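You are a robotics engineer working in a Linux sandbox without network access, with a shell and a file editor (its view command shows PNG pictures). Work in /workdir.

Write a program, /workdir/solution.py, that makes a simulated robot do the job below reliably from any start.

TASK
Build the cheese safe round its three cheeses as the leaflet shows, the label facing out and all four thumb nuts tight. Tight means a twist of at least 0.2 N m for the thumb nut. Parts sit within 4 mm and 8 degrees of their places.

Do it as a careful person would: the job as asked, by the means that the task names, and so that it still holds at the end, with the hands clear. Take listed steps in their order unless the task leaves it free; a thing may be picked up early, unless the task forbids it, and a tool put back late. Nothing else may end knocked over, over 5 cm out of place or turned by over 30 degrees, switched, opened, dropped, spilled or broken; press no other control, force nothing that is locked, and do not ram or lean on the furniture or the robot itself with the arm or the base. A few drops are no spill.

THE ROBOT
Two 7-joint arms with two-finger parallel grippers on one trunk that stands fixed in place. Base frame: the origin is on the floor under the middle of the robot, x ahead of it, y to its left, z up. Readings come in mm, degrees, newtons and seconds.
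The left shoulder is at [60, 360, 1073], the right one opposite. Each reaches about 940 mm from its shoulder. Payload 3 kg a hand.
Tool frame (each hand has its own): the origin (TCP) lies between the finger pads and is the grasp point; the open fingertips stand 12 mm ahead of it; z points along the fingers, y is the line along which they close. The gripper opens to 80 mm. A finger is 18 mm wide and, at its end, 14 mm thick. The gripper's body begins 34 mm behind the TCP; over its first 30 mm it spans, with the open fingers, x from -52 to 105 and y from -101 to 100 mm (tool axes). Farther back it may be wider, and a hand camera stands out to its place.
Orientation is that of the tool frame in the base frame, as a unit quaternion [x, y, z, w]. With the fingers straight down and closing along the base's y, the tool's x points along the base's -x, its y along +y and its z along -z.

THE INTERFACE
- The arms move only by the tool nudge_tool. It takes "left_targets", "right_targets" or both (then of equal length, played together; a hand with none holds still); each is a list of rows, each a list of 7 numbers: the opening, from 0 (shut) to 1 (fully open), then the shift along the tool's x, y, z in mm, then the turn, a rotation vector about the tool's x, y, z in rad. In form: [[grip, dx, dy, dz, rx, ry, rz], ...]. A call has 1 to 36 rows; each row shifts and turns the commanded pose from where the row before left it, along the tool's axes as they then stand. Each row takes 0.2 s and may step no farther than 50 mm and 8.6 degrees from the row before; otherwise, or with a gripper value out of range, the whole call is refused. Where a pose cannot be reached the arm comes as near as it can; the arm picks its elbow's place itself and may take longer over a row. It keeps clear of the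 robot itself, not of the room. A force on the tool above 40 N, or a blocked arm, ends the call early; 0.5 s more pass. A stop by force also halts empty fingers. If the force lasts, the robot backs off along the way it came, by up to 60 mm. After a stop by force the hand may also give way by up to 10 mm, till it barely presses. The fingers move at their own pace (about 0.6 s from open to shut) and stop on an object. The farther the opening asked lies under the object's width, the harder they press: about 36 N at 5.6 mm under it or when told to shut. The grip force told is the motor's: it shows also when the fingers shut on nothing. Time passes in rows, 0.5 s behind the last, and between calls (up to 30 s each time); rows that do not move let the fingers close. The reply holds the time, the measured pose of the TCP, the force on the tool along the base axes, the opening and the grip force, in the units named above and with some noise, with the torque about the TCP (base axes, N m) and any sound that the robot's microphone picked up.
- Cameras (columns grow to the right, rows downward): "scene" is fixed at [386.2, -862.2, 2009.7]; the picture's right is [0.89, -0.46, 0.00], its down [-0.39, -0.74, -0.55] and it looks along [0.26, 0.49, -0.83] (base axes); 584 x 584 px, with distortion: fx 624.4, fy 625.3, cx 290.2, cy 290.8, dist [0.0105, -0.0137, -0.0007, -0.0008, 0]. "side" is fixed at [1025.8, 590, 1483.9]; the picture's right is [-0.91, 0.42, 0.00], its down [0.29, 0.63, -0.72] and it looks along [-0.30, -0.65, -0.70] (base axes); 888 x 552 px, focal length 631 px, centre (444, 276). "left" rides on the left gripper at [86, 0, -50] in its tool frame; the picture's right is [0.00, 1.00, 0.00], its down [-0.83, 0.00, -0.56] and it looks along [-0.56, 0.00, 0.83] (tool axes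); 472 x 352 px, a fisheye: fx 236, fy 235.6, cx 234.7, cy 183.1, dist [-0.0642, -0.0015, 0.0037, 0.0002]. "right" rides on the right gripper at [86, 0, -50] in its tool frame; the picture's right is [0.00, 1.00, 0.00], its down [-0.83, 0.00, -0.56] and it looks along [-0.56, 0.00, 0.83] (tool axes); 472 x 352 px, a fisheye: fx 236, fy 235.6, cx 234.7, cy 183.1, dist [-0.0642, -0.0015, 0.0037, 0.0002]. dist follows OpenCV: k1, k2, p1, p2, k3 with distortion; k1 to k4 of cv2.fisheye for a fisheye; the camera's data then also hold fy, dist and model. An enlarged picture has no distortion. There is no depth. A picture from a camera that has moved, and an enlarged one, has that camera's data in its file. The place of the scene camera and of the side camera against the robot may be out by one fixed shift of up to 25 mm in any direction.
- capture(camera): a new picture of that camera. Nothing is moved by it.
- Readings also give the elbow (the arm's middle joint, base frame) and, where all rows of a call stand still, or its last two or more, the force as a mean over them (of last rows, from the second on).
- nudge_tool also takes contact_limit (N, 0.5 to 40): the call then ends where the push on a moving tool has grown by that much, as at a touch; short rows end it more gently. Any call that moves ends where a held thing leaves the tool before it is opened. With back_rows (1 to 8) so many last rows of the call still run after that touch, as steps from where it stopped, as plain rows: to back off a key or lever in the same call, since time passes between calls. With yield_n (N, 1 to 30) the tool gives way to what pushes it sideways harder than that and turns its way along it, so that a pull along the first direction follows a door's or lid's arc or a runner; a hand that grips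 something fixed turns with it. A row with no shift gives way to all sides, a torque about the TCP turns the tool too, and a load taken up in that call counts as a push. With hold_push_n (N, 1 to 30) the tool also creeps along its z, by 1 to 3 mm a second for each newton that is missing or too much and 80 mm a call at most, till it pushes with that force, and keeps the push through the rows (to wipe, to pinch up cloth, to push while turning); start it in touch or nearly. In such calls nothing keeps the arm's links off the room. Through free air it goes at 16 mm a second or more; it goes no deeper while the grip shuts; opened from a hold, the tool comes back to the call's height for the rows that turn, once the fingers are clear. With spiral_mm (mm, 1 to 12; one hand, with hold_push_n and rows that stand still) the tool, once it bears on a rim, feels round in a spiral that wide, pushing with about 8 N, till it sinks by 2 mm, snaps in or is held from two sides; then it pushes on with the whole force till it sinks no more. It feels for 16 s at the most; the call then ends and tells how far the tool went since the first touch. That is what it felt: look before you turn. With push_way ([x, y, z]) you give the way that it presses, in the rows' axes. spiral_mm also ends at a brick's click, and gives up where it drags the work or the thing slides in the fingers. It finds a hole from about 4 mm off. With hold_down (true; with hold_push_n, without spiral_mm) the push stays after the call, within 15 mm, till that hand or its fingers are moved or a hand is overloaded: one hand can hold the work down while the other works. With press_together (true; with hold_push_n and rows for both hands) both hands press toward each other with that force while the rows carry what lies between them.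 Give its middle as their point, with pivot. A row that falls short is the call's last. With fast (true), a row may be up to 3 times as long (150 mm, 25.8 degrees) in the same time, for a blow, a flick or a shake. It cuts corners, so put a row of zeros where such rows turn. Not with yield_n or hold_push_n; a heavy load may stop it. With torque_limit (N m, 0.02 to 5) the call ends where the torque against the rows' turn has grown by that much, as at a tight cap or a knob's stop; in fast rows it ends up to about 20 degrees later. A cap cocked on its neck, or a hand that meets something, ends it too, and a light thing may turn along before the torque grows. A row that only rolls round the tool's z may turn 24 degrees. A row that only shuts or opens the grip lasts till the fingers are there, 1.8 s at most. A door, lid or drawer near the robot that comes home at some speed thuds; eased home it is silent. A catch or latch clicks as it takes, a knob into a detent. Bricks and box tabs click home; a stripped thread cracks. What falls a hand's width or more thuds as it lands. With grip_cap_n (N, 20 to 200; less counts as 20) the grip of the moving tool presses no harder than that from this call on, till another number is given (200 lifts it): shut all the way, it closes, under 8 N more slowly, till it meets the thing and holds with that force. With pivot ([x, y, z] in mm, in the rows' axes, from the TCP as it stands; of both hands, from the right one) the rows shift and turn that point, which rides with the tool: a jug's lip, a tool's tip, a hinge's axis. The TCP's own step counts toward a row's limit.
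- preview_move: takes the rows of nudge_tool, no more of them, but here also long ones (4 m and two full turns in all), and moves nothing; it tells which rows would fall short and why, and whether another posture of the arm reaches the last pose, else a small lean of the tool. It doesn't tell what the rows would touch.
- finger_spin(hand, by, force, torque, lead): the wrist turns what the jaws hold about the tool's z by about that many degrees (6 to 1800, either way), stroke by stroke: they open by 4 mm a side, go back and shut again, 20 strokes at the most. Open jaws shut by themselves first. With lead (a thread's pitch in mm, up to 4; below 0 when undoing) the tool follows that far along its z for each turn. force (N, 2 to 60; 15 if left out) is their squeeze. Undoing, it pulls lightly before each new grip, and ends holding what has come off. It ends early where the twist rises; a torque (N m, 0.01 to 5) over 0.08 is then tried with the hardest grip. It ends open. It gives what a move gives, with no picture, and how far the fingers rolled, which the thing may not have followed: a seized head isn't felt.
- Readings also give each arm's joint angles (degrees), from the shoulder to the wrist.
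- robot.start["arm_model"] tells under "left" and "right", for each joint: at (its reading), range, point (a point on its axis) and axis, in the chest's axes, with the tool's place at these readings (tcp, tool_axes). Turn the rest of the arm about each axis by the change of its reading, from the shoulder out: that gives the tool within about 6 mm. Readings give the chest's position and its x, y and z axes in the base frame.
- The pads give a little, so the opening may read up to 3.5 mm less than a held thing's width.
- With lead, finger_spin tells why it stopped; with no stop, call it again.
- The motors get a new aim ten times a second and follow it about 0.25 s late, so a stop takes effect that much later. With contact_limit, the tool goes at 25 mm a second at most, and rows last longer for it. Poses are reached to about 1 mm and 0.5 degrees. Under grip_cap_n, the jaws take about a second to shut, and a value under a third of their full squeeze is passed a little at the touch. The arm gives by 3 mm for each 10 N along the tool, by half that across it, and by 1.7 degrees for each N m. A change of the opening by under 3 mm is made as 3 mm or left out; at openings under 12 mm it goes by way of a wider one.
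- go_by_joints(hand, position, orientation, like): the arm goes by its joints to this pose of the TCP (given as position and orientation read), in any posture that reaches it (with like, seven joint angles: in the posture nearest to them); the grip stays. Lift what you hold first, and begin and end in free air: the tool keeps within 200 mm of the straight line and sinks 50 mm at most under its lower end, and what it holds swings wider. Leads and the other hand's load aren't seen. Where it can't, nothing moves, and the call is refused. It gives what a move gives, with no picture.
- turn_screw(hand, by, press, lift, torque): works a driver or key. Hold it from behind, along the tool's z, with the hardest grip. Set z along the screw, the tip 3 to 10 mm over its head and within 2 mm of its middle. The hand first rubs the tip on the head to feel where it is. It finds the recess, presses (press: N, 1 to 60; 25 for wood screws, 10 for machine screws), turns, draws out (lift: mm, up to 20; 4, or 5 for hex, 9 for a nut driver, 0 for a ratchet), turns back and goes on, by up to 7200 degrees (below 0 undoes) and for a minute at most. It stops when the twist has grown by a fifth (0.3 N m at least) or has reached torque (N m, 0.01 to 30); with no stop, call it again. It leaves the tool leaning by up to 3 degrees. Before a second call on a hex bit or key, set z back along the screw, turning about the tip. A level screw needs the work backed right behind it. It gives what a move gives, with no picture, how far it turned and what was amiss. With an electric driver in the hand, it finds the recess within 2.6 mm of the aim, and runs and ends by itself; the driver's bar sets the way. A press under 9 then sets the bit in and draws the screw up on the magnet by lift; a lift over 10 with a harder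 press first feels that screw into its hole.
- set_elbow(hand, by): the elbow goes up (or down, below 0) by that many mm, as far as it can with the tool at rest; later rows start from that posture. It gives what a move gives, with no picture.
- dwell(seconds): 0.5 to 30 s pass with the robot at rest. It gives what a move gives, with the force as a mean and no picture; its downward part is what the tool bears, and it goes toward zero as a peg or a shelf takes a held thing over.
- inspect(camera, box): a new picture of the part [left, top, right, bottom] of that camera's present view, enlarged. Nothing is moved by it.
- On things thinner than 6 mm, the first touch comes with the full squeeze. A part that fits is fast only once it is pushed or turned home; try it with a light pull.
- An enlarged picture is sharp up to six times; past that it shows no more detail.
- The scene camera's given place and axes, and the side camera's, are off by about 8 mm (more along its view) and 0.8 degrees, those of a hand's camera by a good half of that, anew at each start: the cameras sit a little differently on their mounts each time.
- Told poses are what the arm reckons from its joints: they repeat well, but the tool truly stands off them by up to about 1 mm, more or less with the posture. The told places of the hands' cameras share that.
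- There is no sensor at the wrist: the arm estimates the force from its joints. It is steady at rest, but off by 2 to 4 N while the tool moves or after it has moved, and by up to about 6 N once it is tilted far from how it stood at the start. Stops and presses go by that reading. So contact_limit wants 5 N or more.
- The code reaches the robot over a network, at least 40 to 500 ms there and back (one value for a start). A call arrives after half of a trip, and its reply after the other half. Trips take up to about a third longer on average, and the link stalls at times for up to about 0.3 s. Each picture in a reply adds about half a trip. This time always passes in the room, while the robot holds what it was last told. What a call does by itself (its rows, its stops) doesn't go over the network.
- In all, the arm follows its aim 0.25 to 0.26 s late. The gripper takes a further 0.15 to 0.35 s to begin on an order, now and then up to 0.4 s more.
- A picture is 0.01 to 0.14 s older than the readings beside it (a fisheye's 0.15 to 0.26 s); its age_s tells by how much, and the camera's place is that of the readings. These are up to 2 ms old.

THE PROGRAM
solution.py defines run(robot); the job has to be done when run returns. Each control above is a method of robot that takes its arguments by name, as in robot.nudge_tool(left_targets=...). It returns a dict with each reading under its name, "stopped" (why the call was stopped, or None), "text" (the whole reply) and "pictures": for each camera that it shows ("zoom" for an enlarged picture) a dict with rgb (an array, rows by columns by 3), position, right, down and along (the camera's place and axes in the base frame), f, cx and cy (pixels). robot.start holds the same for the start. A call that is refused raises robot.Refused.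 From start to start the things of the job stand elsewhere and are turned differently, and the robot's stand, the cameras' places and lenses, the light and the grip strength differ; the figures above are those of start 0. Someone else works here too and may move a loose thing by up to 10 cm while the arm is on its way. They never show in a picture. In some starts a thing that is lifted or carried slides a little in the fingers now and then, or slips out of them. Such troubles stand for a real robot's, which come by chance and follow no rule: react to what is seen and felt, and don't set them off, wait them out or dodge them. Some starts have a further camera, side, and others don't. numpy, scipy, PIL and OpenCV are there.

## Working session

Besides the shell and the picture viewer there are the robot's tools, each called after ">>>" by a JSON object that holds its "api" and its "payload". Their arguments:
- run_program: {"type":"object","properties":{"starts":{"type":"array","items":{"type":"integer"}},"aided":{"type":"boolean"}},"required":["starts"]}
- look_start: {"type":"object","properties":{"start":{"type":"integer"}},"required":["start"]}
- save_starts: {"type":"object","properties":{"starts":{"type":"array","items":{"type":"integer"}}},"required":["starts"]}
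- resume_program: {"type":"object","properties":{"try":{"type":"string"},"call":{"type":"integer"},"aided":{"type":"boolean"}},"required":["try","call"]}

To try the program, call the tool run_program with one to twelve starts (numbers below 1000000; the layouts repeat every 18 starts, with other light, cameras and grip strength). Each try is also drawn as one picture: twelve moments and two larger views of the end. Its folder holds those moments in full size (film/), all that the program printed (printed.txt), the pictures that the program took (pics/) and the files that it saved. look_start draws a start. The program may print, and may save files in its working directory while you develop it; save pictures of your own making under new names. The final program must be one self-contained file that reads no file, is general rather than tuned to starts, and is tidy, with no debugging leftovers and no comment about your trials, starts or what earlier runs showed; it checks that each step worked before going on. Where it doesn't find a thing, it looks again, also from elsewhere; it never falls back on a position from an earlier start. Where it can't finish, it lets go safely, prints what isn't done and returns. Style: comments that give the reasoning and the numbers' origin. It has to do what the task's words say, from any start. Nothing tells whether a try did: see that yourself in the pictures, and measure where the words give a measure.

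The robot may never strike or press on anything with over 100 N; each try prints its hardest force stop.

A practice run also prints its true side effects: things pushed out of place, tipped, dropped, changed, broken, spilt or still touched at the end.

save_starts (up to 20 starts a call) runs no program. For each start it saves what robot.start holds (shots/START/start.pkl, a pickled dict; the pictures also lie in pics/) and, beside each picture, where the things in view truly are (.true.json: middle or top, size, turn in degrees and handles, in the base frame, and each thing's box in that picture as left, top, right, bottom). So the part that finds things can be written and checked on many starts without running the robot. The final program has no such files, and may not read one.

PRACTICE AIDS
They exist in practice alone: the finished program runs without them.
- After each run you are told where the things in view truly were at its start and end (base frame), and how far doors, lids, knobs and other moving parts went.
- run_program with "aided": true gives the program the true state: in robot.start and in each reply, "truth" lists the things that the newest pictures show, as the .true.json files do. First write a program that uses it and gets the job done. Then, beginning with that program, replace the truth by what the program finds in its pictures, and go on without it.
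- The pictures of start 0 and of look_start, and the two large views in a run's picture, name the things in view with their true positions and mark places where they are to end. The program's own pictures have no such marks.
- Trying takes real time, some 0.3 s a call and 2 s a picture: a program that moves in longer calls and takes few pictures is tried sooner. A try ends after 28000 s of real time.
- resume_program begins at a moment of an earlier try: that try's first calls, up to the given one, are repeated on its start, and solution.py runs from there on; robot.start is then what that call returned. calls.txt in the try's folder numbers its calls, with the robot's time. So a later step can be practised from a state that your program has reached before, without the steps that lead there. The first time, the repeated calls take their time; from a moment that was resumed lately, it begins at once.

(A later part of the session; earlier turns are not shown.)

```bash
cd /workdir; sed -n 481,1040p dev/builder.py
```

```text
        def makeshifts(parts):
            for part in parts:
                yield min(((arm, part, handy(arm, part, makeshift_grips(part))) for arm in self.arms),
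                          key=lambda choice: self.rate_grips(*choice)[0])

        parts = list(filter(self.on_base, parts)) or parts
        parts = sorted(parts, key=lambda part: np.linalg.norm(part.place - self.base.place))
        standing = [part for part in parts if not part.has_fallen]
        choices = chain(makeshifts(part for part in parts if part.has_fallen),
                        product((self.right, self.left), standing, [grips]), makeshifts(standing))
        return next((choice for choice in choices if self.best_grip(*choice)), None)

    def halfway_spot(self, arm, kind, grips):
        """Where to put the held part down on its way. One of the kind that is wanted must offer the right
        hand one of these grips there; a post that has to lie must be easy to stand up."""
        def suits(pose):
            there = Part(part.kind, pose, shape=part.shape)
            if tilt_of(pose) < 45:
                return part.kind != kind or self.best_grip(self.right, there, grips)
            return not raisers or any(self.best_grip(each, there, handy(each, there, raisers)) for each in self.arms)

        part = arm.held
        raisers = [grip for grip in post_makeshifts(part) if grip.drawback < 8] if part.kind == "post" else []
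        return self.free_spot(arm, suits=suits)

    def fetch(self, kind, grips):
        """Get a part of this kind into the right hand, and clear of what bore it. The left hand
        passes on, over the table, what lies too far; what has toppled is stood up first."""
        for _ in range(8):
            for arm in self.arms:
                if arm.held and (arm is self.left or arm.held.kind != kind or arm.grip.is_makeshift):
                    self.put_down(arm, self.halfway_spot(arm, kind, grips))
            if self.right.held:
                return self.right.held
            choice = self.way_to_take(self.loose(kind), grips)
            if choice:
                arm, part, _ = choice
                self.take_posture(arm)
                if self.take(*choice):
                    if self.on_base(part):
                        self.withdraw(arm)
                    self.lift(arm, 24 if kind == "post" else 15)    # over the nuts, and the slate
            elif flat := [part for part in self.loose(kind)
                          if kind in ("roof", "rack") or part.shape is TOPPLED["post"]]:
                self.drag(flat[0], reach_goal(self.right, grips, self.cloud(flat)))
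            else:
                raise Failure(f"no {kind} can be taken where it is")
        raise Failure(f"no {kind} came to hand")

    def bring_over(self, seat, height, see_hold=True, see_base=True):
        """Hold the part `height` mm over its seat, by pictures of how it sits in the fingers and of the base."""
        arm = self.right
        for _ in range(3):
            before = self.tool_for(arm, self.base.pose @ seat, height)
            self.travel(arm, before)
            if see_hold:
                self.check_hold(arm)
            if see_base:
                self.check_base(arm)
            distance, angle = gap(before, self.tool_for(arm, self.base.pose @ seat, height))
            if distance < 3 and angle < 2:
                return

    def lower(self, goal):
        """Slide the held part down its guides. A stop may be no more than a rub, so it gets three tries."""
        arm = self.right
        for _ in range(3):
            if self.feel(arm, goal) < 2.5:
                return
            self.lift(arm, 3)
        raise Mishap(f"the {arm.held.kind} sticks on its way down")

    def ease_in(self, target, above, below, may_swing):
        """Lower the held part from `above` to `below` mm over the target. Where it lands on a rim
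        instead, the hand feels that or the part swings in the fingers: try again a little to the side.
        Returns the target as it was met."""
        arm = self.right
        for sidestep in SIDESTEPS:
            aim = target @ shift(*sidestep)
            self.move({arm: [self.tool_for(arm, aim, above)]}, settle=1)
            touched, hold = self.feel(arm, self.tool_for(arm, aim, below), 6.0, 1.5) > 4, arm.held.pose
            swung = may_swing and not touched and self.check_hold(arm, SWUNG) > 0.8     # thrice the fit's scatter
            arm.held.pose = hold
            if not touched and not swung:
                return aim
            self.lift(arm, above - below + 8 if may_swing else 3)
            if may_swing:
                self.check_hold(arm)
        raise Mishap(f"the {arm.held.kind} doesn't go in")

    def see_seated(self, part, seat, viewpoint):
        """See that the part has stayed in its seat; from a second side, if in doubt. Where its height
        is open too, a picture is good to about 3 mm along the line of sight; a rim would lift it by 6."""
        arm = self.right
        for pose in (viewpoint, raised(viewpoint, 110) @ turn("z", 50 * np.sign(arm.twist(viewpoint)))):
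            if gap(arm.aim, pose)[0] > 1:
                self.travel(arm, arm.within_reach(pose))
            if pose is not viewpoint and part.kind != "roof":     # which hides the base
                self.check_base(arm)
            part.pose = self.base.pose @ seat
            seen = self.look(arm, part, sigma=STANDING_ROUND if part.shape.is_round else SEATED)
            distance, angle = gap(part.pose, self.base.pose @ seat)
            if seen and distance < (3.5 if part.shape.is_round else 5) and angle < 5:
                return
            part.pose = raised(part.pose, max((self.base.pose @ seat)[2, 3] - part.place[2], 0))
        raise Mishap(f"the {part.kind} doesn't sit right")

    def release(self, seat):
        arm, part = self.right, self.right.held
        self.let_go(arm)
        self.see_seated(part, seat, arm.aim)
        part.seat = seat

    # -- step 2: the rack

    def fit_rack(self):
        arm, rack = self.right, self.all_of("rack")[0]
        if arm.held and self.rack_seat(arm.grip, 8) is None:
            self.put_down(arm, rack.home)       # the base has been moved
        if not arm.held:
            self.fetch_base()
            rack.pose = nearest_turn(rack.pose, yaw_of(self.base.pose), 180)
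        grips = [grip for grip in rack_grips() if self.rack_seat(grip, 15) is not None]
        for grip in grips:
            grip.drawback = abs(yaw_of(self.rack_seat(grip, 15))) / 10     # it is turned round only if need be
        self.fetch("rack", grips)
        seat = self.rack_seat(arm.grip, 8)
        self.bring_over(seat, ROD_TOP)
        self.move({arm: [self.tool_for(arm, self.base.pose @ seat, 19)]}, step=25, settle=1)
        self.check_hold(arm)
        self.check_base(arm)
        self.ease_in(self.base.pose @ seat, 9, -1, may_swing=True)
        self.release(seat)

    def slide_to_work(self):
        arm, rack = self.right, self.all_of("rack")[0]

        def spare_reach(carried):
            return np.min([arm.spare_reach(carried((*rod, ROD_TOP + POST_HEIGHT))) for rod in RODS], 0)

        def goal_cost(carried, yaws):
            spare = spare_reach(carried)
            return 4 * np.abs(wrap(yaws + 90)) + 3 * (80 - spare).clip(0) + 40 * (25 - spare).clip(0)

        if not self.slide_base(rack, rack_grips(), goal_cost):
            self.drag(self.base, reach_goal(arm, rack_grips()))
            raise Mishap("the rack's bar was out of reach")
        self.lift(arm, 100)
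        self.check_base(arm)
        if spare_reach(partial(apply, self.base.pose)) < 15:
            raise Mishap("the base hasn't come along")

    # -- step 3: the cheeses

    def set_cheese(self, kind):
        """Each keeps the turn that it had on the slate, as far as the rods leave the hand room for that."""
        arm = self.right
        self.fetch(kind, cheese_grips(kind))
        cloud = self.cloud()

        def cost(seat):
            tool = self.tool_for(arm, self.base.pose @ seat)
            cramped = clearance(tool, arm.grip.opening, cloud) < 1.5 or not arm.reaches(tool)
            return abs(yaw_of(seat)) + 1000 * cramped

        seat = min((placed(CHEESES[kind], 0, FLOOR + SLAT_TOP, yaw) for yaw in range(-180, 180, 15)), key=cost)
        self.bring_over(seat, 20)
        self.move({arm: [self.tool_for(arm, self.base.pose @ seat, 5)]})
        self.feel(arm, self.tool_for(arm, self.base.pose @ seat, -0.5), 6.0, 1.5)
        self.release(seat)

    def check_cheeses(self):
        """Look at those that have been set; one that has been pushed loses its seat and is set again."""
        arm = self.right
        for cheese in self.all_of(*CHEESES):
            if cheese.seat is not None:
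                seat, cheese.seat = cheese.seat, None
                self.see_seated(cheese, seat, self.lookout(arm, self.base.pose @ tool_pose(seat[0, 3], 0, 110, 0)))
                cheese.seat = seat
            elif cheese.home is not None:
                self.set_cheese(cheese.kind)

    # -- step 4: the posts

    def set_post(self, rod):
        arm, seat, mouth = self.right, placed(*rod, FLOOR, POST_YAWS[rod]), ROD_TOP - FLOOR
        self.fetch("post", [grip for grip in post_grips() if abs(arm.twist(self.base.pose @ seat @ grip.pose)) < 135])
        self.travel(arm, self.against_table(arm, self.tool_for(arm, self.base.pose @ seat, mouth + 28)))
        self.check_hold(arm)
        self.bring_over(seat, mouth + 14, see_hold=False)
        target = self.ease_in(self.base.pose @ seat, mouth + 3, mouth - 6, may_swing=False)
        self.lower(self.tool_for(arm, target, 12))
        self.stir_in(self.base.pose @ seat)
        self.release(seat)

    def stir_in(self, target):
        """The socket has less play than the rod, so the post often lands on its rim, 6 mm high. Lightly
        pressed, and swung round its top by a degree, its foot goes round the rod until it drops in."""
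        arm = self.right
        for press in (0.6, 1.0, 0.3, 1.4, 0.6, 1.0):
            if self.feel(arm, self.tool_for(arm, target, -1.5), 6.0, 1.5) < 4:
                return
            pressed = self.tool_for(arm, target, self.pose_of(arm.held)[2, 3] - target[2, 3] - press)
            swings = [turn("z", way) @ turn("y", 1.0) @ turn("z", -way) for way in range(0, 540, 45)]
            self.move({arm: [pressed @ swing for swing in swings] + [pressed]})
        raise Mishap("the post doesn't go into its socket")

    # -- steps 5 and 6: the panels

    def hand_over_pose(self, yaw):
        """The left hand's, with the panel turned like this and low over the barest place that both arms reach."""
        left, panel, cloud = self.left, self.left.held, self.cloud()
        room = room_map(cloud, ROOM)
        tools = [self.tool_for(left, placed(*spot, TABLE + 10, yaw)) for spot in lattice((680, -160), (780, -40), 20)]
        tools.sort(key=lambda tool: -room(apply(tool @ panel.pose, panel.shape.skin)).min())
        for height, tool in product(range(0, 200, 5), tools):
            tool = raised(tool, height)
            if (left.reaches(tool, 25) and not left.misses_at(raised(tool, 20))
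                    and clearance(tool, left.grip.opening, cloud, panel) > 8
                    and clearance(tool @ shift(z=-left.grip.hover), left.grip.opening, cloud) > 12):
                return tool
        raise Failure("there is no room to hand the panel over")

    def hand_over(self, panel):
        """The left hand holds the panel out, far end to the right, just over the table;
        the right one looks at its face and at its end, and takes it by the top rail."""
        left, right = self.left, self.right
        end = -np.sign(left.grip.pose[0, 3])
        grip = rail_grip(panel, end)
        pose = self.hand_over_pose(-90 * end)
        if left.aim[2, 1] > 0.7:
            self.travel(left, tool_pose(*FROM_LEVEL))
        self.travel(left, raised(pose, 20))
        if self.feel(left, pose, step=4.0):     # it has sagged
            self.lift(left, 6)
        self.leave(left)
        try:
            above = panel.pose @ grip.pose @ shift(z=-grip.hover)
            views = []
            for pose in (above @ shift(65, 25, -30) @ turn("z", 65), above):
                self.travel(right, pose, grip.opening, make_room=False)
                views.append(self.enlarged(right, apply(panel.pose, panel.shape.skin), 10))
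            if fit(views, {panel: HELD_OUT}, self.in_room(), 16, FROM_AFAR)[panel] < 0.4:
                raise Mishap(f"the {panel.kind} can't be made out in the left hand")
            if panel.kind == "labelled panel":
                self.label_side = label_side(views[0], panel)
            hand = apply(left.pose, hand_skin(6))       # a short panel leaves little room between the hands
            grips = [rail_grip(panel, end, inward) for inward in (42, 34, 26)]
            grip = max(grips, key=lambda grip: min(clearance(panel.pose @ grip.pose, grip.opening, hand), 5))
            self.reach_round(right, panel, grip)
            self.close_on(right, panel, grip)
        except Mishap:
            panel.pose, panel.hand, left.held = inverse(left.pose) @ panel.pose, left.name, panel
            raise
        self.let_go(left)

    def take_panel(self, panel):
        """Returns whether a hand has a grip on it. Only the left one comes in level, y up, as for edge_goal."""
        def is_handy(arm, grip):
            tool = panel.pose @ grip.pose
            return tool[2, 2] < -0.4 or (arm is self.left and tool[2, 1] > 0.7
                                         and 80 < yaw_of(tool) < 135 and -60 < tool[1, 3] < 190)

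        on_base = self.on_base(panel)
        choices = [(self.right, [rail_grip(panel, -1), rail_grip(panel, 1)]), (self.left, corner_grips(panel))]
        for arm, grips in choices + [(arm, handy(arm, panel, panel_makeshifts(panel))) for arm, _ in choices]:
            grips = [grip for grip in grips if is_handy(arm, grip)]
            grip = self.best_grip(arm, panel, grips)
            if grip is None:
                continue
            if arm is self.right or grip.is_makeshift:
                self.take_posture(arm)
            elif (panel.pose @ grip.pose)[2, 1] > 0.7:
                self.travel(arm, arm.rest)
                self.take_posture(arm, slack=10)
                self.travel(arm, self.lookout(arm, tool_pose(*TO_LEVEL)))
            else:
                self.take_posture(arm, ELBOW_RIGHT, slack=5)
            if self.take(arm, panel, grips):
                panel.shape = SHAPES[panel.kind]
                # The slots are 24 mm deep, and a foot that is left in one would drag the stand along.
                self.feel(arm, arm.within_reach(raised(arm.aim, 160 if on_base else 24 + HEADROOM)), limit=10.0)
                return True
        return False

    def regrip(self, panel):
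        """Stand the panel on the table and slide the right hand to its proper grip.
        On its 6 mm foot it would topple, so the fingers stay close round it."""
        arm, grip = self.right, rail_grip(panel, np.sign(panel.pose[0, 0]))
        spot = self.free_spot(arm)
        self.touch_down(arm, spot)
        self.leave(arm)
        panel.pose = panel.home = spot
        self.set_opening(arm, 13.0)
        along = apply(inverse(spot), arm.aim[:3, 3])[0] - grip.pose[0, 3]
        for pose in spot @ shift(along) @ grip.pose, spot @ grip.pose:
            self.feel(arm, pose)
        self.set_opening(arm, grip.shut)    # which sets it upright for the picture
        if self.look(arm, panel):
            self.set_opening(arm, 13.0)
            self.feel(arm, spot @ shift(apply(inverse(spot), panel.place)[0]) @ grip.pose)
        self.close_on(arm, panel, grip)
        self.lift(arm, 32)

    def fetch_panel(self, kind):
        """Into the right hand: from the stand by way of the left one, or from wherever it has ended up."""
        panel = min(self.loose(kind),
                    key=lambda part: (part.home is None, np.linalg.norm(part.place - self.left.shoulder)))
        for _ in range(10):
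            if self.right.held is panel and self.right.grip.is_makeshift:
                self.regrip(panel)
            for arm in self.arms:
                if arm.held and (arm.held is not panel or arm.grip.is_makeshift):
                    self.put_down(arm, self.free_spot(arm))
            if self.left.held:
                self.hand_over(panel)
            if self.right.held:
                return panel
            if not self.take_panel(panel):
                if not panel.has_fallen:
                    break
                self.drag(panel, edge_goal(panel, self.surroundings(panel)[1]))
        raise Failure(f"the {kind} can't be taken where it is")

    def check_panel_hold(self):
        """Across the pads by its edges, between them by its end face. Returns that face as it looks now."""
        arm, panel = self.right, self.right.held
        view, before = self.view_of_held(arm), panel.pose
        fit([view], {panel: ACROSS_PADS}, reach=4)
        panel.pose = EndFace(view, panel).measured_pose()
        if panel.pose is None or fit([view], {panel: ACROSS_PADS}, reach=0)[panel] < 0.45:
            panel.pose = before
            raise Mishap(f"the {panel.kind} doesn't sit in the fingers as it did")
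        sink, swing = gap(panel.pose @ arm.grip.pose, np.eye(4))
        if sink > 6 or swing > 3.5:     # held like that, it swings farther at every rub
            raise Mishap(f"the {panel.kind} hangs askew in the fingers")
        return EndFace(view, panel)

    def wall(self, rods, seen=False):
        """A frame at the floor of the first rod's groove, level with the posts' tops, with x towards
        the other groove; on request from pictures, as each post has 1 mm of play on its rod."""
        arm = self.right
        tops = [Part("post top", self.base.pose @ placed(*rod, EAVES, POST_YAWS[rod])) for rod in rods]
        for top in tops if seen else ():
            expected, view = top.pose, self.enlarged(arm, apply(top.pose, top.shape.skin), 8)
            if (not view or fit([view], {top: IN_SOCKET}, [self.base, arm.held], 4)[top] < 0.7
                    or gap(expected, top.pose)[0] > 5):
                raise Mishap("a post's top can't be made out")
        near, far = (top.place + GROOVE * max(top.pose[:3, :2].T, key=lambda axis: axis @ (other.place - top.place))
                     for top, other in (tops, tops[::-1]))
        return placed(*near[:2], self.base.place[2] + EAVES, np.degrees(np.arctan2(*(far - near)[1::-1])))

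    def tool_at_wall(self, wall, along, depth, rise=0.0, near=0.0, far=0.0):
        """Where the tool has to be for the held panel's lower corner on the camera's side to be `along` from
        its groove's floor and `depth` deep, the far corner `rise` higher, and the two `near` and `far` aside."""
        panel = self.right.held
        half, end = panel.shape.high[0], np.sign(panel.pose[0, 0])
        lie = turn("z", np.degrees((far - near) / (2 * half))) @ turn("y", -np.degrees(rise / (2 * half)))
        return wall @ shift(along, near, -depth) @ lie @ inverse(panel.pose @ placed(end * half, 0, 0, 90 + 90 * end))

    def enter_grooves(self, rods, aside):
        """Returns the wall's frame and the sidesteps with which both corners went in."""
        arm, misses = self.right, [0, 0]
        while max(misses) < len(GROOVE_STEPS):
            # Right over its slot the panel would hide one of the posts, and the other would hide its foot.
            self.travel(arm, self.tool_at_wall(self.wall(rods), 1, -36, 0, aside, aside))
            face = self.check_panel_hold()
            self.check_base(arm)
            wall, sidesteps = self.wall(rods, seen=True), [GROOVE_STEPS[count] for count in misses]
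            along, _, rise = ENTRY[0][1][0]
            self.move({arm: [self.tool_at_wall(wall, along, depth, rise, *sidesteps) for depth in (-36, -4)]}, settle=1)
            for corner, poses in ENTRY:
                # A corner that lands on a post swings the panel by 2 degrees or more; a rub, by a third of that.
                if any(self.feel(arm, self.tool_at_wall(wall, *pose, *sidesteps), 6.0, 1.5) > 1.5 for pose in poses) \
                        or EndFace(self.view_of_held(arm), arm.held).moved_since(face) > 0.5:
                    misses[corner] += 1
                    break
            else:
                return wall, sidesteps
            self.feel(arm, raised(arm.aim, 50), limit=12.0)
        raise Mishap(f"the {arm.held.kind} doesn't find its grooves")

    def set_panel(self, kind, rods):
        arm, panel = self.right, self.fetch_panel(kind)
        middle = apply(self.base.pose, (*np.mean(rods, 0), DECK))
        outward = (middle - self.base.place) * (1, 1, 0)

        def drawback(rods):
            tool = self.tool_at_wall(self.wall(rods), 0, 0)
            label_inside = kind == "labelled panel" and self.label_side * (tool @ panel.pose)[:3, 1] @ outward < 0
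            return abs(arm.twist(tool)) + 1000 * label_inside

        rods = min((rods, rods[::-1]), key=drawback)
        # The panel is measured beside its slot: outside, against the table, where the arm allows that.
        aside = 45 * np.sign(self.wall(rods)[:3, 1] @ outward)
        if not arm.is_at_ease(self.tool_at_wall(self.wall(rods), 1, -36, 0, aside, aside)):
            aside = -aside
        try:
            wall, sidesteps = self.enter_grooves(rods, aside)
            self.lower(self.tool_at_wall(wall, 0.8, EAVES - DECK - 9, 0, *sidesteps))
        except Mishap:
            arm.grip.is_makeshift = True    # it may not sit as it seems to
            raise
        self.feel(arm, self.tool_at_wall(wall, 0.8, EAVES - DECK + 1, 0, *sidesteps), 6.0, 1.5)
        yaw = yaw_of(inverse(self.base.pose) @ self.pose_of(panel))
        seat = placed(*np.mean(rods, 0), DECK, 90 * round(yaw / 90))
        self.let_go(arm)
        heading = np.degrees(np.arctan2(outward[1], outward[0]))
        faces = [tool_pose(*middle[:2], TABLE + ROD_TOP + 40, heading + turned) for turned in (0, 30, -30, 50, -50)]
        self.see_seated(panel, seat, next(pose for pose in faces if abs(arm.twist(pose)) < 125))
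        if kind == "labelled panel":
            self.label_side = label_side(self.enlarged(arm, apply(panel.pose, panel.shape.skin)), panel)
            if self.label_side * panel.pose[:3, 1] @ outward < 0:
                raise Mishap("the label faces inward")
        panel.seat = seat

    # -- step 7: the roof

    def set_roof(self):
        arm, seat, mouth = self.right, shift(z=EAVES), ROD_TOP - EAVES
        if arm.held or self.on_base(self.all_of("roof")[0]):
            self.put_down(arm, self.fetch("roof", roof_grips()).home)
        # The held roof hides everything, so the rods are looked at first, from where the hand will be.
        self.travel(arm, self.base.pose @ tool_pose(0, 0, ROD_TOP + 90, 0), 80)
        self.check_base(arm)
        self.fetch("roof", roof_grips())
        seat = min((seat, seat @ turn("z", 180)),
                   key=lambda seat: abs(arm.twist(self.tool_for(arm, self.base.pose @ seat))))
        self.bring_over(seat, mouth + 14, see_base=False)
        target = self.ease_in(self.base.pose @ seat, mouth + 4, mouth - 8, may_swing=True)
        self.lower(self.tool_for(arm, target, 4))
        if self.feel(arm, self.tool_for(arm, target, -1.5), 6.0, 1.5) > 4:
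            raise Mishap("the roof doesn't reach the posts")
        self.release(seat)

    # -- step 8: the nuts

    def is_on_rod(self, nut, rod):
        x, y, z = apply(inverse(self.base.pose), self.pose_of(nut)[:3, 3])
        return np.hypot(x - rod[0], y - rod[1]) < 8 and EAVES < z < ROD_TOP - 3

    def find_rod(self, rod):
        """Its tip, from two sides at right angles; the wrist ends wound back for the first stroke."""
        arm, tip = self.right, Part("rod end", self.base.pose @ shift(*rod, ROD_TOP))
        views = []
        for twist in (STROKE / 2 - 90, STROKE / 2):
            self.travel(arm, self.tool_for(arm, placed(*tip.place, arm.easy_yaw(tip.place) + twist), 22))
            views.append(self.enlarged(arm, apply(tip.pose, tip.shape.skin), 10))
        if fit(views, {tip: STANDING_ROUND}, reach=5)[tip] < 0.5:
            raise Mishap("the rod's tip can't be made out")
        return placed(*tip.place, arm.easy_yaw(tip.place) + STROKE / 2)

    def start_nut(self, rod):
        """A nut slides 6 mm onto its rod before the thread takes. Set on the tip up to 2 mm off, it centres itself when
        it is turned under a light push. Each such turn is undone, so that a nut that is lifted off is never fast."""
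        arm = self.right
        for _ in range(3):
            nut = self.fetch("nut", nut_grips())
            place = apply(self.base.pose, (*rod, ROD_TOP))
            self.bring_over(placed(*rod, ROD_TOP, arm.easy_yaw(place) + STROKE / 2 - 90 - yaw_of(self.base.pose)), 22)
            if abs(nut.place[2] - NUT_HOLD) < 2:
                break
            # It has slid, and may hang askew: it is set on the roof, between the rod and the handle, and taken anew.
            spot = apply(self.base.pose, (0.55 * rod[0], 0.8 * rod[1], EAVES + ROOF))
            self.put_down(arm, placed(*spot, yaw_of(self.pose_of(nut))))
        else:
            raise Mishap("the nut keeps sliding in the fingers")
        tip = self.find_rod(rod)
        self.move({arm: [self.tool_for(arm, tip, 3)]}, settle=1)
        for attempt in range(4):
            self.feel(arm, raised(arm.aim, tip[2, 3] - 7 - (arm.aim @ nut.pose)[2, 3]), 6.0, 1.2)
            if attempt:
                self.check_hold(arm)    # if it has slid in the fingers, it is deeper than it seems
            if self.pose_of(nut)[2, 3] < tip[2, 3] - 3.5:
                return nut
            self.play({arm: arm.rows([raised(arm.aim, -1.5)], 1.0) + arm.roll(STROKE) + arm.roll(-STROKE)})
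        raise Mishap("the nut doesn't go onto its rod")

    def stroke(self, nut, shut, degrees=STROKE, step=23.9):
        """Wind the wrist back with open fingers if need be, shut them, and turn the nut, following it down its
        thread. Once it is home the pads slip, at a twist that goes with their squeeze and can't harm the thread."""
        arm, rows = self.right, []
        if arm.twist(arm.aim) - degrees < -STROKE / 2 - 5:
            arm.opening = 33.0
            upright = tool_pose(*arm.aim[:2, 3], nut.place[2] + NUT_HOLD, yaw_of(arm.aim))
            rows = arm.still(1) + arm.rows([upright], 5.0) + arm.roll(arm.twist(arm.aim) - STROKE / 2)
        arm.opening = shut
        if self.play({arm: rows + arm.still(1)}, grip_cap_n=32) or not arm.pinches(arm.grip):
            raise Mishap("the nut isn't between the fingers")
        lead = min(PITCH * degrees / 360, nut.place[2] - self.base.place[2] - EAVES - ROOF)
        stopped = self.play({arm: arm.rows([raised(arm.aim, -lead)], 1.0) + arm.roll(degrees, step) + arm.still(2)})
        nut.pose = shift(*arm.pose[:2, 3], nut.place[2] - lead)
        if stopped:
            raise Mishap(stopped)

    def felt_twist(self, nut):
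        """The twist that the nut holds against a short turn, less the reading with open fingers. Friction in
        the wrist's joints hides a changing part of it, so the best of several tries counts."""
        arm, best = self.right, 0.0
        for _ in range(8):
            self.stroke(nut, 0.0, 6, 2)
            held = arm.moment[2]
            self.set_opening(arm, 33.0)
            best = max(best, held - arm.moment[2])
            if best >= TIGHT:
                break
        return best

    def set_nut(self, rod):
        arm = self.right
        nut = next((nut for nut in self.loose("nut") if self.is_on_rod(nut, rod)), None)
        if nut is None:
            nut = self.start_nut(rod)
        elif not (arm.held or self.take(arm, nut, nut_grips())):
            raise Mishap("the nut on the rod is out of reach")
        self.leave(arm)
        # Six turns, or eight strokes, bring it onto the roof. They are made with the lightest grip; a firm one follows.
        twist = 0.0
        for light_strokes in (8, 2, 2):
            if twist < TIGHT:
                for _ in range(light_strokes):
                    self.stroke(nut, 22.0)
                self.stroke(nut, 0.0, step=12)
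                twist = max(twist, self.felt_twist(nut))
        if twist < TIGHT / 2:   # a free nut reads a quarter at most
            raise Mishap("the nut doesn't come tight")
        if twist < TIGHT:
            print(f"A nut has come to its stop, but only {twist:.2f} N m of its twist could be felt.")
        self.let_go(arm)
        self.check_base(arm)
        seat = shift(*rod, EAVES + ROOF)
        self.see_seated(nut, seat, arm.aim)
        nut.seat = seat


def run(robot):
    builder = Builder(robot)
    steps = builder.steps()
    for number, (name, step) in enumerate(steps):
        try:
            builder.carry_out(step)
        except Exception as error:      # whatever it was, nothing may stay in the hands
            print(f"Giving up at '{name}': {error}. Not done: {', '.join(name for name, _ in steps[number:])}.")
            break
    else:
        print("The cheese safe is built.")
    builder.stand_down()
```

```bash
cd /workdir; cat dev/bench.py
```

```text
# ----------------------------------------------------------------------------
# The bench: what stands where, and moving among it
# ----------------------------------------------------------------------------

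class Failure(Exception):
    """The job cannot go on."""


def freedom(part):
    if part.hand:
        return SUNK if part.kind == "nut" else GRIPPED_ROUND if part.shape.is_round else GRIPPED
    return STANDING_ROUND if part.shape.is_round and not part.has_fallen else STANDING


# Stances (x, y, z, yaw) of the left and right hand for a look round the table.
# They are high above everything, and far enough apart in yaw to tell a shift
# of the camera on its hand from a shift of what it sees.
LOOK_ROUND = [((590, 250, 1080, 180), (610, -260, 1080, 180)),
              ((660, -20, 1020, 180), (740, -330, 1010, 110)),
              ((720, 90, 1010, 90), (680, -480, 1010, 180)),
              ((720, 330, 1010, 110), (760, -330, 1010, 270))]

# Joint angles at the arms' rest, from the arm model. With the elbow upright, fingers that point forwards
# and down come in line with the forearm, where the wrist flips and runs into its ends; with the elbow to
# the right they stay 15 degrees off it.
UPRIGHT = [-15, 12, 0, 113, 0, 55, -15]
ELBOW_RIGHT = [80, 47, -90, 107, 50, 79, -45]


class Grip:
    """A way to hold a part: the tool's pose in the part's frame, the part's width there, and how far the
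    fingertips go down beside it. The hand looks from `hover` mm back; the open fingers have `margin` to each side."""

    is_makeshift = False

    def __init__(self, pose, width, depth, hover=45.0, drawback=0.0, settled=None, shut=0.0, margin=6.5):
        self.pose, self.width, self.depth, self.hover, self.drawback = pose, width, depth, hover, drawback
        self.opening, self.shut = width + 2 * margin, shut
        self.settled = pose if settled is None else settled     # once the pads have lined the part up


class Bench(Rig):
    def __init__(self, robot):
        super().__init__(robot)
        self.parts = []
        self.lost = []          # those of them that have to be searched for

    def all_of(self, *kinds):
        return [part for part in self.parts if part.kind in kinds]

    @property
    def base(self):
        return self.all_of("base")[0]

    def built(self):
        return [part for part in self.parts if part.seat is not None]

    def pose_of(self, part):
        return getattr(self, part.hand).pose @ part.pose if part.hand else part.pose

    def in_room(self, arm=None):
        """The parts that stand free, and the one that this arm holds."""
        return [part for part in self.parts if part.hand in (None, arm and arm.name)]

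    def on_base(self, part):
        return (np.abs(apply(inverse(self.base.pose), self.pose_of(part)[:3, 3])[:2]) < self.base.shape.high[:2]).all()

    def cloud(self, without=()):
        """Points on all that stands free; the one on the floor is there for an empty table."""
        return np.vstack([np.zeros(3)] + [apply(p.pose, p.shape.skin) for p in self.in_room() if p not in without])

    def follow(self, leader):
        """The base and what is built on it go together: where one of them is tells where all are."""
        pose = self.base.pose if leader.seat is None else leader.pose @ inverse(leader.seat)
        self.base.pose = placed(*pose[:3, 3], yaw_of(pose))
        for part in self.built():
            part.pose = self.base.pose @ part.seat

    def look(self, arm, part, sigma=None, least=0.45):
        """Enlarge a part and fit its pose. Returns whether it is there; if not, its pose stays as it was.
        A board that has been slid may lag by 20 mm, so its edges are also sought farther off."""
        view, before = self.enlarged(arm, apply(part.pose, part.shape.skin), 10), part.pose
        tries = [(least, ())] + [(0.7, (24, FROM_AFAR))] * (part.kind in ("base", "roof"))
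        for enough, reach in tries if view else ():
            part.pose = placed(*before[:3, 3], yaw_of(before)) if tilt_of(before) < 1 else before
            if fit([view], {part: freedom(part) if sigma is None else sigma}, self.in_room(arm), *reach)[part] > enough:
                return True
        part.pose = before
        return False

    # -- moving

    def way(self, arm, goal, cloud):
        """Straight there if that is clear, but a load only for a short way. Else a load
        is kept low, and an empty hand goes up, across and down, no higher than need be."""
        distance, angle = gap(arm.pose, goal)
        short = not arm.held or np.linalg.norm(goal[:2, 3] - arm.pose[:2, 3]) < 60
        if distance < 15 and angle < 10 or short and is_clear(arm, [arm.aim, goal], cloud):
            return [goal]
        if arm.held:
            route = arm.route([arm.aim, *carry_route(arm, goal, cloud)], 29)
            return [arm.within_reach(pose) for pose in route[1:-1]] + [goal]
        for height in max(arm.aim[2, 3], goal[2, 3]) + np.arange(0, 330, 15):
            up, down = arm.climb(arm.aim, height), arm.climb(goal, height)[::-1]
            if height > 1130 or is_clear(arm, [up[-1], down[0]], cloud):
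                break
        return up[1:] + down

    def travel(self, arm, goal, opening=None, make_room=True):
        """Go there past whatever stands between, while the other arm gets out of the way."""
        if opening is not None:
            arm.opening = opening
        arm.bound_for = goal
        goals, other = {arm: goal}, self.left if arm is self.right else self.right
        if make_room and not other.held and gap(other.pose, other.rest)[0] > 20:
            goals[other] = other.rest
        self.travel_all(goals, 1)

    def travel_all(self, goals, settle):
        """Go to {arm: goal}. An arm that is bound for where the other hand still is, within 300 mm, waits for that."""
        cloud = self.cloud()
        waiting = [arm for arm, other in permutations(goals, 2)
                   if arm.side * (goals[arm][1, 3] - other.pose[1, 3]) < 300]
        for movers in filter(None, ([arm for arm in goals if arm not in waiting], waiting)):
            self.move({arm: self.checked_way(arm, goals[arm], cloud) for arm in movers}, settle=settle)

    def checked_way(self, arm, goal, cloud):
        """With a tilted hand, a way can run the wrist into its ends. Then the fingers turn down half way; or the
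        arm changes over by its joints, so high that its load may sink by 50 mm and still clear the rods."""
        poses = self.way(arm, goal, cloud)
        if max(arm.aim[2, 2], goal[2, 2]) < -np.cos(np.radians(15)) or self.can_follow(arm, poses):
            return poses
        for height, twist in product((960, 1060), (0, 60, -60)):
            up, down = arm.climb(arm.aim, height), arm.climb(goal, height)[::-1]
            place = (up[-1] + down[0])[:3, 3] / 2
            half_way = arm.within_reach(tool_pose(*place, arm.easy_yaw(place) + twist), 20)
            if is_clear(arm, [up[-1], half_way, down[0]], cloud) and self.can_follow(arm, [*up, half_way, *down]):
                return [*up, half_way, *down]
        for height in (1110, 1030):
            if self.can_follow(arm, arm.climb(arm.aim, height)):
                self.move({arm: arm.climb(arm.aim, height)})
                self.go_by_joints(arm, [arm.climb(goal, over)[-1] for over in (1110, 1080, 1140)], UPRIGHT)
                break
        poses = self.way(arm, goal, cloud)
        if not self.can_follow(arm, poses):
            raise Mishap(f"the {arm.name} arm finds no way")
        return poses

    def feel(self, arm, goal, limit=7.0, step=5.0):
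        """Go slowly to the goal and stop at a touch. Returns how far before the goal that came, 0 if none did.
        The stop comes 0.25 s late, which adds about 4 N for each mm of a step: short steps where a touch is likely."""
        stopped = self.play({arm: arm.rows([goal], step) + arm.still(1)}, contact_limit=limit)
        if stopped and "as much as was asked" not in stopped:
            raise Mishap(stopped)
        return gap(arm.pose, goal)[0] if stopped else 0.0

    def take_posture(self, arm, posture=UPRIGHT, slack=45):
        """Passing near the upright, the upper arm winds up bit by bit, which swings the elbow to one side."""
        has_flipped = arm.joints[5] < 0
        if (abs(arm.joints[2] - posture[2]) > slack or has_flipped) and not arm.held:
            self.travel(arm, arm.rest, make_room=False)
            self.go_by_joints(arm, [arm.within_reach(raised(arm.rest, height)) for height in (40, 70, 10)], posture)

    def set_opening(self, arm, opening):
        arm.opening = opening
        self.play({arm: arm.still(1)})

    # -- taking and leaving

    def rate_grips(self, arm, part, grips):
        """The cost of the best grip, and that grip or None. It has most room for the
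        fingers and least turn of the wrist, and hasn't gone wrong before."""
        cloud, best, least = self.cloud([part]), None, np.inf
        for grip in grips:
            tool = part.pose @ grip.pose
            way_in = [tool @ shift(z=-back) for back in np.linspace(grip.hover, 0, 3)]
            if (grip.drawback < least and arm.reaches(tool) and arm.reaches(way_in[0], 2)
                    and table_clearance(tool, grip.opening) > 1):
                room = min(clearance(pose, grip.opening, cloud) for pose in way_in)
                cost = (grip.drawback + 40 / max(room, 0.1) + abs(arm.twist(tool)) / 90
                        + 3 * arm.misses_at(way_in[0]) ** 2)
                if room > 1.5 and cost < least and forearm_room(arm, tool[:3, 3], tool[:3, 2], cloud) > 0:
                    best, least = grip, cost
        return least, best

    def best_grip(self, arm, part, grips):
        return self.rate_grips(arm, part, grips)[1]

    def approach(self, arm, part, grips):
        """Look at the part from just before it, again if it isn't quite where it was; then
        bring the open fingers round it. Returns the grip, or None if this arm has none."""
        for _ in range(5):
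            grip, before = self.best_grip(arm, part, grips), part.pose
            if grip is None:
                return None
            self.travel(arm, part.pose @ grip.pose @ shift(z=-grip.hover), grip.opening)
            # A toppled panel shows only its edge from here; the search has seen it better.
            if not (isinstance(part.shape, FlatPanel) or self.look(arm, part)):
                self.lost.append(part)
                raise Mishap(f"the {part.kind} isn't where it was")
            if gap(before, part.pose)[0] < 8 and self.best_grip(arm, part, [grip]):
                self.reach_round(arm, part, grip)
                return grip
        raise Mishap(f"the {part.kind} can't be made out from close by")

    def reach_round(self, arm, part, grip):
        goal = part.pose @ grip.pose
        self.move({arm: [goal @ shift(z=-grip.depth - 5)]})
        if self.feel(arm, goal) > 2.5:
            self.move({arm: [goal @ shift(z=-grip.hover)]})
            raise Mishap(f"the fingers met something on their way round the {part.kind}")

    def close_on(self, arm, part, grip):
        """Shut the fingers and check by their opening that the part is between them."""
        self.set_opening(arm, grip.shut)
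        if not arm.pinches(grip):
            width = arm.width
            self.set_opening(arm, grip.opening)
            self.move({arm: [arm.pose @ shift(z=-grip.hover)]})
            raise Mishap(f"the fingers stopped at {width:.0f} mm, not on the {part.kind}")
        # The pads line the part up across them; along them it stays where it was.
        off = to_step(inverse(arm.pose) @ part.pose @ grip.pose) * (1, 0, 1, 0, 1, 0)
        part.pose, part.hand = from_step(off) @ inverse(grip.settled), arm.name
        arm.held, arm.grip = part, grip

    def take(self, arm, part, grips):
        """Returns the grip, or None if this arm has none."""
        if part.home is None:
            part.home = part.pose
        try:
            grip = self.approach(arm, part, grips)
            if grip:
                self.close_on(arm, part, grip)
        except Mishap:
            if part.has_fallen or isinstance(part.shape, FlatPanel):    # it may lie otherwise than it seemed to
                self.lost.append(part)
            raise
        return grip

    def leave(self, arm):
        """From now on the held part counts as standing where it is."""
        part, arm.held = arm.held, None
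        part.pose, part.hand = arm.pose @ part.pose, None

    def let_go(self, arm):
        if arm.held:
            self.leave(arm)
        self.set_opening(arm, arm.grip.opening)
        self.move({arm: [arm.within_reach(arm.aim @ shift(z=-arm.grip.hover))]}, settle=1)

    def lift(self, arm, height):
        self.move({arm: [arm.within_reach(raised(arm.aim, height))]}, step=20)

    def tool_for(self, arm, pose, height=0.0):
        """Where the tool has to be for the held part to be this high over a pose."""
        return raised(pose, height) @ inverse(arm.held.pose)

    def touch_down(self, arm, pose):
        part = arm.held
        self.travel(arm, self.tool_for(arm, pose, 20))
        if part.kind in PANELS:     # one that hangs askew swings level as it lands
            self.feel(arm, self.tool_for(arm, pose, -6), step=2.0)
        else:
            with suppress(Mishap):  # if it can't be made out in the fingers, it goes all the way by feel
                self.check_hold(arm)
                self.move({arm: [self.tool_for(arm, pose, 5)]})
            self.feel(arm, self.tool_for(arm, pose, -0.7), step=2.0)

    def put_down(self, arm, pose):
        """Set the held part down and see where it has come to rest."""
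        part = arm.held
        self.touch_down(arm, pose)
        self.let_go(arm)
        part.pose = part.home = pose
        if tilt_of(pose) > 1 or part.shape is not SHAPES[part.kind] or not self.look(arm, part):
            self.lost.append(part)
            self.find_lost()

    def view_of_held(self, arm):
        return self.enlarged(arm, apply(self.pose_of(arm.held), arm.held.shape.skin), 16)

    def check_hold(self, arm, sigma=None):
        """See how the part sits in the fingers now. Returns by how many degrees it has swung."""
        part, before = arm.held, arm.held.pose
        if fit_held(self.view_of_held(arm), part, freedom(part) if sigma is None else sigma, self.in_room(arm)) < 0.45:
            part.pose = before
            raise Mishap(f"the {part.kind} doesn't sit in the fingers as it did")
        return gap(before, part.pose)[1]

    def against_table(self, arm, tool):
        """A pose near this one, and on the way to it, with bare table under the held part and behind
        its foot: wood doesn't show against wood. The lines of sight lean by 27 degrees."""
        room, offsets = room_map(self.cloud(), TABLE_AREA), lattice((-200, -200, 0), (260, 400, 0), 20)
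        backdrop, places = apply(tool, lattice((-140, -30, 0), (0, 30, 0), 20)), tool[:3, 3] + offsets
        cost = (1.5 * np.linalg.norm(offsets, axis=1) + 0.5 * np.linalg.norm((places - arm.pose[:3, 3])[:, :2], axis=1)
                + 4 * (110 - room(places)).clip(0))
        return next((frame(offset) @ tool for offset in offsets[np.argsort(cost)]
                     if room(backdrop + offset).min() > 18 and arm.is_at_ease(frame(offset) @ tool)), tool)

    def best_lie(self, arm):
        """How the held part can be set down with the fingers closing level and the hand off the table: as nearly
        upright as can be. A round part rolls to rest from any lean; a tall one has to settle upright, or else lie."""
        part = arm.held
        steady = np.degrees(np.arctan2(0.7 * part.shape.high[1], part.shape.middle[2]))
        attitudes = [tool_pose(0, 0, 0, 0, tilt) @ frame(axes=part.pose[:3, :3])
                     for tilt in sorted(range(-77, 78), key=abs)]
        for attitude in sorted(attitudes, key=lambda attitude: tilt_of(attitude) // 2.5):
            lean = tilt_of(attitude)
            lie = part.shape.resting(attitude if lean > 2.5 else np.eye(4))
            if ((part.shape.is_round or lean < max(steady, 2.5) or abs(lean - 90) < 2.5)
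                    and table_clearance(self.tool_for(arm, shift(800, 0, TABLE) @ lie), arm.grip.opening) > 1):
                return lie
        raise Failure(f"the {part.kind} can't be set down as it is held")

    def free_spots(self, arm, keep_clear):
        """Poses for the held part, on the table or the slate, the roomiest first. The right arm reaches
        them too, unless the part only has to keep clear of something. One that is going to lie is stood
        up best with its top to the right."""
        def awkwardness(pose):
            tool = self.tool_for(arm, pose)
            return abs(arm.twist(tool)) + 10 * arm.want_of_bend(tool) + 300 * pose[1, 2] * (tilt_of(pose) > 45)

        part, lie, cloud = arm.held, self.best_lie(arm), self.cloud()
        things, slate = np.vstack([cloud, keep_clear]), self.all_of("slate")[0]
        on_table = lattice((600, -300, TABLE), (800, 300, TABLE), 10)
        on_slate = apply(slate.pose, lattice((-90, 0, SLATE_TOP), (90, 0, SLATE_TOP), 10))
        room = np.r_[room_map(things, ROOM)(on_table).clip(0, 90),
                     room_map(things[things[:, 2] > TABLE + SLATE_TOP + 2], ROOM)(on_slate).clip(0, 75) - 25]
        spots = np.vstack([on_table, on_slate])
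        too_far = self.right.spare_reach(spots + 15 * UP) < 15
        # A nut is needed when the roof is on, whose handle then stands in the way of a forearm that passes the rods.
        cramped = (forearm_room(self.right, spots, -UP, cloud) < 0) & (part.kind == "nut")
        merit = (np.minimum(room, spots[:, 0] - 570) - 20 * too_far - 50 * cramped
                 - np.linalg.norm(spots - self.pose_of(part)[:3, 3], axis=1) / 30)
        for spot, is_too_far in zip(spots[np.argsort(-merit)], too_far[np.argsort(-merit)]):
            if arm.spare_reach(spot + 15 * UP) > 15 and (len(keep_clear) or not is_too_far):
                for pose in sorted((placed(*spot, yaw) @ lie for yaw in range(0, 360, 30)), key=awkwardness):
                    tool = self.tool_for(arm, pose, 9)
                    way = [raised(tool, 15), *(tool @ shift(z=-back) for back in np.linspace(0, arm.grip.hover, 4))]
                    if not arm.misses_at(tool) and clearance(tool, arm.grip.opening, cloud, part) > 8 and all(
                            arm.reaches(each, 12) and arm.want_of_bend(each) < 15 and clearance(each, 80, cloud) > 8
                            for each in way) and forearm_room(arm, tool[:3, 3], tool[:3, 2], cloud) > 0:
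                        yield pose

    def free_spot(self, arm, keep_clear=np.zeros((0, 3)), suits=lambda pose: True):
        """One of the roomiest; if possible one that suits, and to which the arm has a way."""
        spots = (list(islice(filter(suits, islice(self.free_spots(arm, keep_clear), 400)), 12))
                 or list(islice(self.free_spots(arm, keep_clear), 12)))
        if not spots:
            raise Failure(f"there is no room to put the {arm.held.kind} down")
        return next((spot for spot in spots if self.can_follow(arm, [self.tool_for(arm, spot)])), spots[0])

    # -- things that are not where they were

    def lookout(self, arm, pose):
        """A place to look from, as far over this pose as need be; an empty hand opens wide, so that it hides least."""
        if not arm.held:
            arm.opening = 80.0
        cloud = self.cloud()
        for height in range(60 if arm.held else 0, 300, 20):
            stand = arm.within_reach(raised(pose, height), 20)
            if clearance(stand, arm.span, cloud, arm.held) > 15:
                break
        return stand

    def views_round(self, part, close):
        """Three pictures by the nearer arm: enlarged ones from close by, yet over all loose parts, or wide ones."""
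        place = part.middle
        arm = min(self.arms, key=lambda arm: np.linalg.norm(place - arm.shoulder))
        self.take_posture(arm)
        height, views = max(place[2], TABLE + 25) + 130 if close else 1010, []
        for twist in np.array([100, 0, -100]) * (1 if arm.twist(arm.aim) > 0 else -1):
            self.travel(arm, self.lookout(arm, tool_pose(*place[:2], height, arm.easy_yaw(place) + twist) @ shift(50)))
            views.append(self.enlarged(arm, apply(part.pose, part.shape.skin), 25) if close else self.picture(arm))
        return [view for view in views if view]

    def look_from(self, stances):
        self.travel_all({arm: self.lookout(arm, tool_pose(*stance)) for arm, stance in zip(self.arms, stances)}, 2)
        return [self.picture(arm) for arm in self.arms]

    def search(self, part):
        """Look round the part's last place, then over the whole table, and check each likely place from close by.
        Chance alone gives a support of up to 0.5, so a find under 0.62 is taken only if there is no better one."""
        gone = list(filter(self.on_base, self.in_room())) if part is self.base or part.seat is not None else []
        others = [other for other in self.in_room() if other not in gone + self.lost]
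        cargo, best, most = self.built() if part is self.base else [], None, 0.5
        for attempt in range(4):
            if attempt % 2:
                stances = np.add(LOOK_ROUND, np.array([-4, 20, 0, 10]) * (attempt - 1))
                views, area = [view for pair in stances for view in self.look_from(pair)], TABLE_AREA
            else:
                views, area = self.views_round(part, close=False), (part.middle[:2] - 170, part.middle[:2] + 170)
            for guess in islice(likely_places(part, views, area, others, cargo), 3):
                close = self.views_round(guess, close=True)
                found, support = make_out(guess, close, others, cargo)
                if support > most:
                    best, most = (found.shape, oriented(found, part.pose, close)), support
                if support > 0.62:
                    break
            if most > 0.62 or best and attempt:
                part.shape, part.pose = best
                return self.follow(part)
        raise Failure(f"the {part.kind} is not to be found")

    def find_lost(self):
        while self.lost:
            self.search(self.lost[0])
            self.lost = [part for part in self.lost if part is not self.lost[0]]

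    def withdraw(self, arm, least=0):
        """Rise gently, by `least` mm or more, until the hand and its load are clear of everything."""
        def room(pose):
            return min(clearance(pose, arm.span, cloud, arm.held), table_clearance(pose, arm.span, arm.held) + 5)

        cloud = self.cloud(self.lost)
        height = next((height for height in range(least, 200, 5) if room(raised(arm.aim, height)) >= 12), 200)
        for _ in range(3):
            if height >= 3:
                height = self.feel(arm, arm.within_reach(raised(arm.aim, height)), limit=12.0)

    def get_clear(self):
        """After a mishap: open the empty hands, note what has left the fingers, and rise off the work."""
        self.play({arm: arm.still(2) for arm in self.arms})
        for arm in self.arms:
            is_open = arm.squeeze <= 2
            if arm.held and not arm.pinches(arm.grip):
                self.lost.append(arm.held)
                self.leave(arm)
                is_open = False
            if arm.held or is_open:
                self.withdraw(arm)
            else:
                self.set_opening(arm, arm.grip.opening)
                self.withdraw(arm, int(arm.grip.hover))

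    def stand_down(self):
        """Put back whatever is still held, by feel, and take the hands away."""
        with suppress(Mishap, self.robot.Refused):
            self.get_clear()
        for arm in self.arms:
            with suppress(Mishap, Failure, self.robot.Refused):
                if arm.held:
                    spot = arm.held.home
                    tool = self.tool_for(arm, spot)
                    if not arm.reaches(tool) or table_clearance(tool, arm.grip.opening) < 1:
                        spot = self.free_spot(arm)
                    self.travel(arm, self.tool_for(arm, spot, 35), make_room=False)
                    self.feel(arm, self.tool_for(arm, spot, -10), step=2.0)
                    self.let_go(arm)
                self.travel(arm, arm.rest, make_room=False)
```

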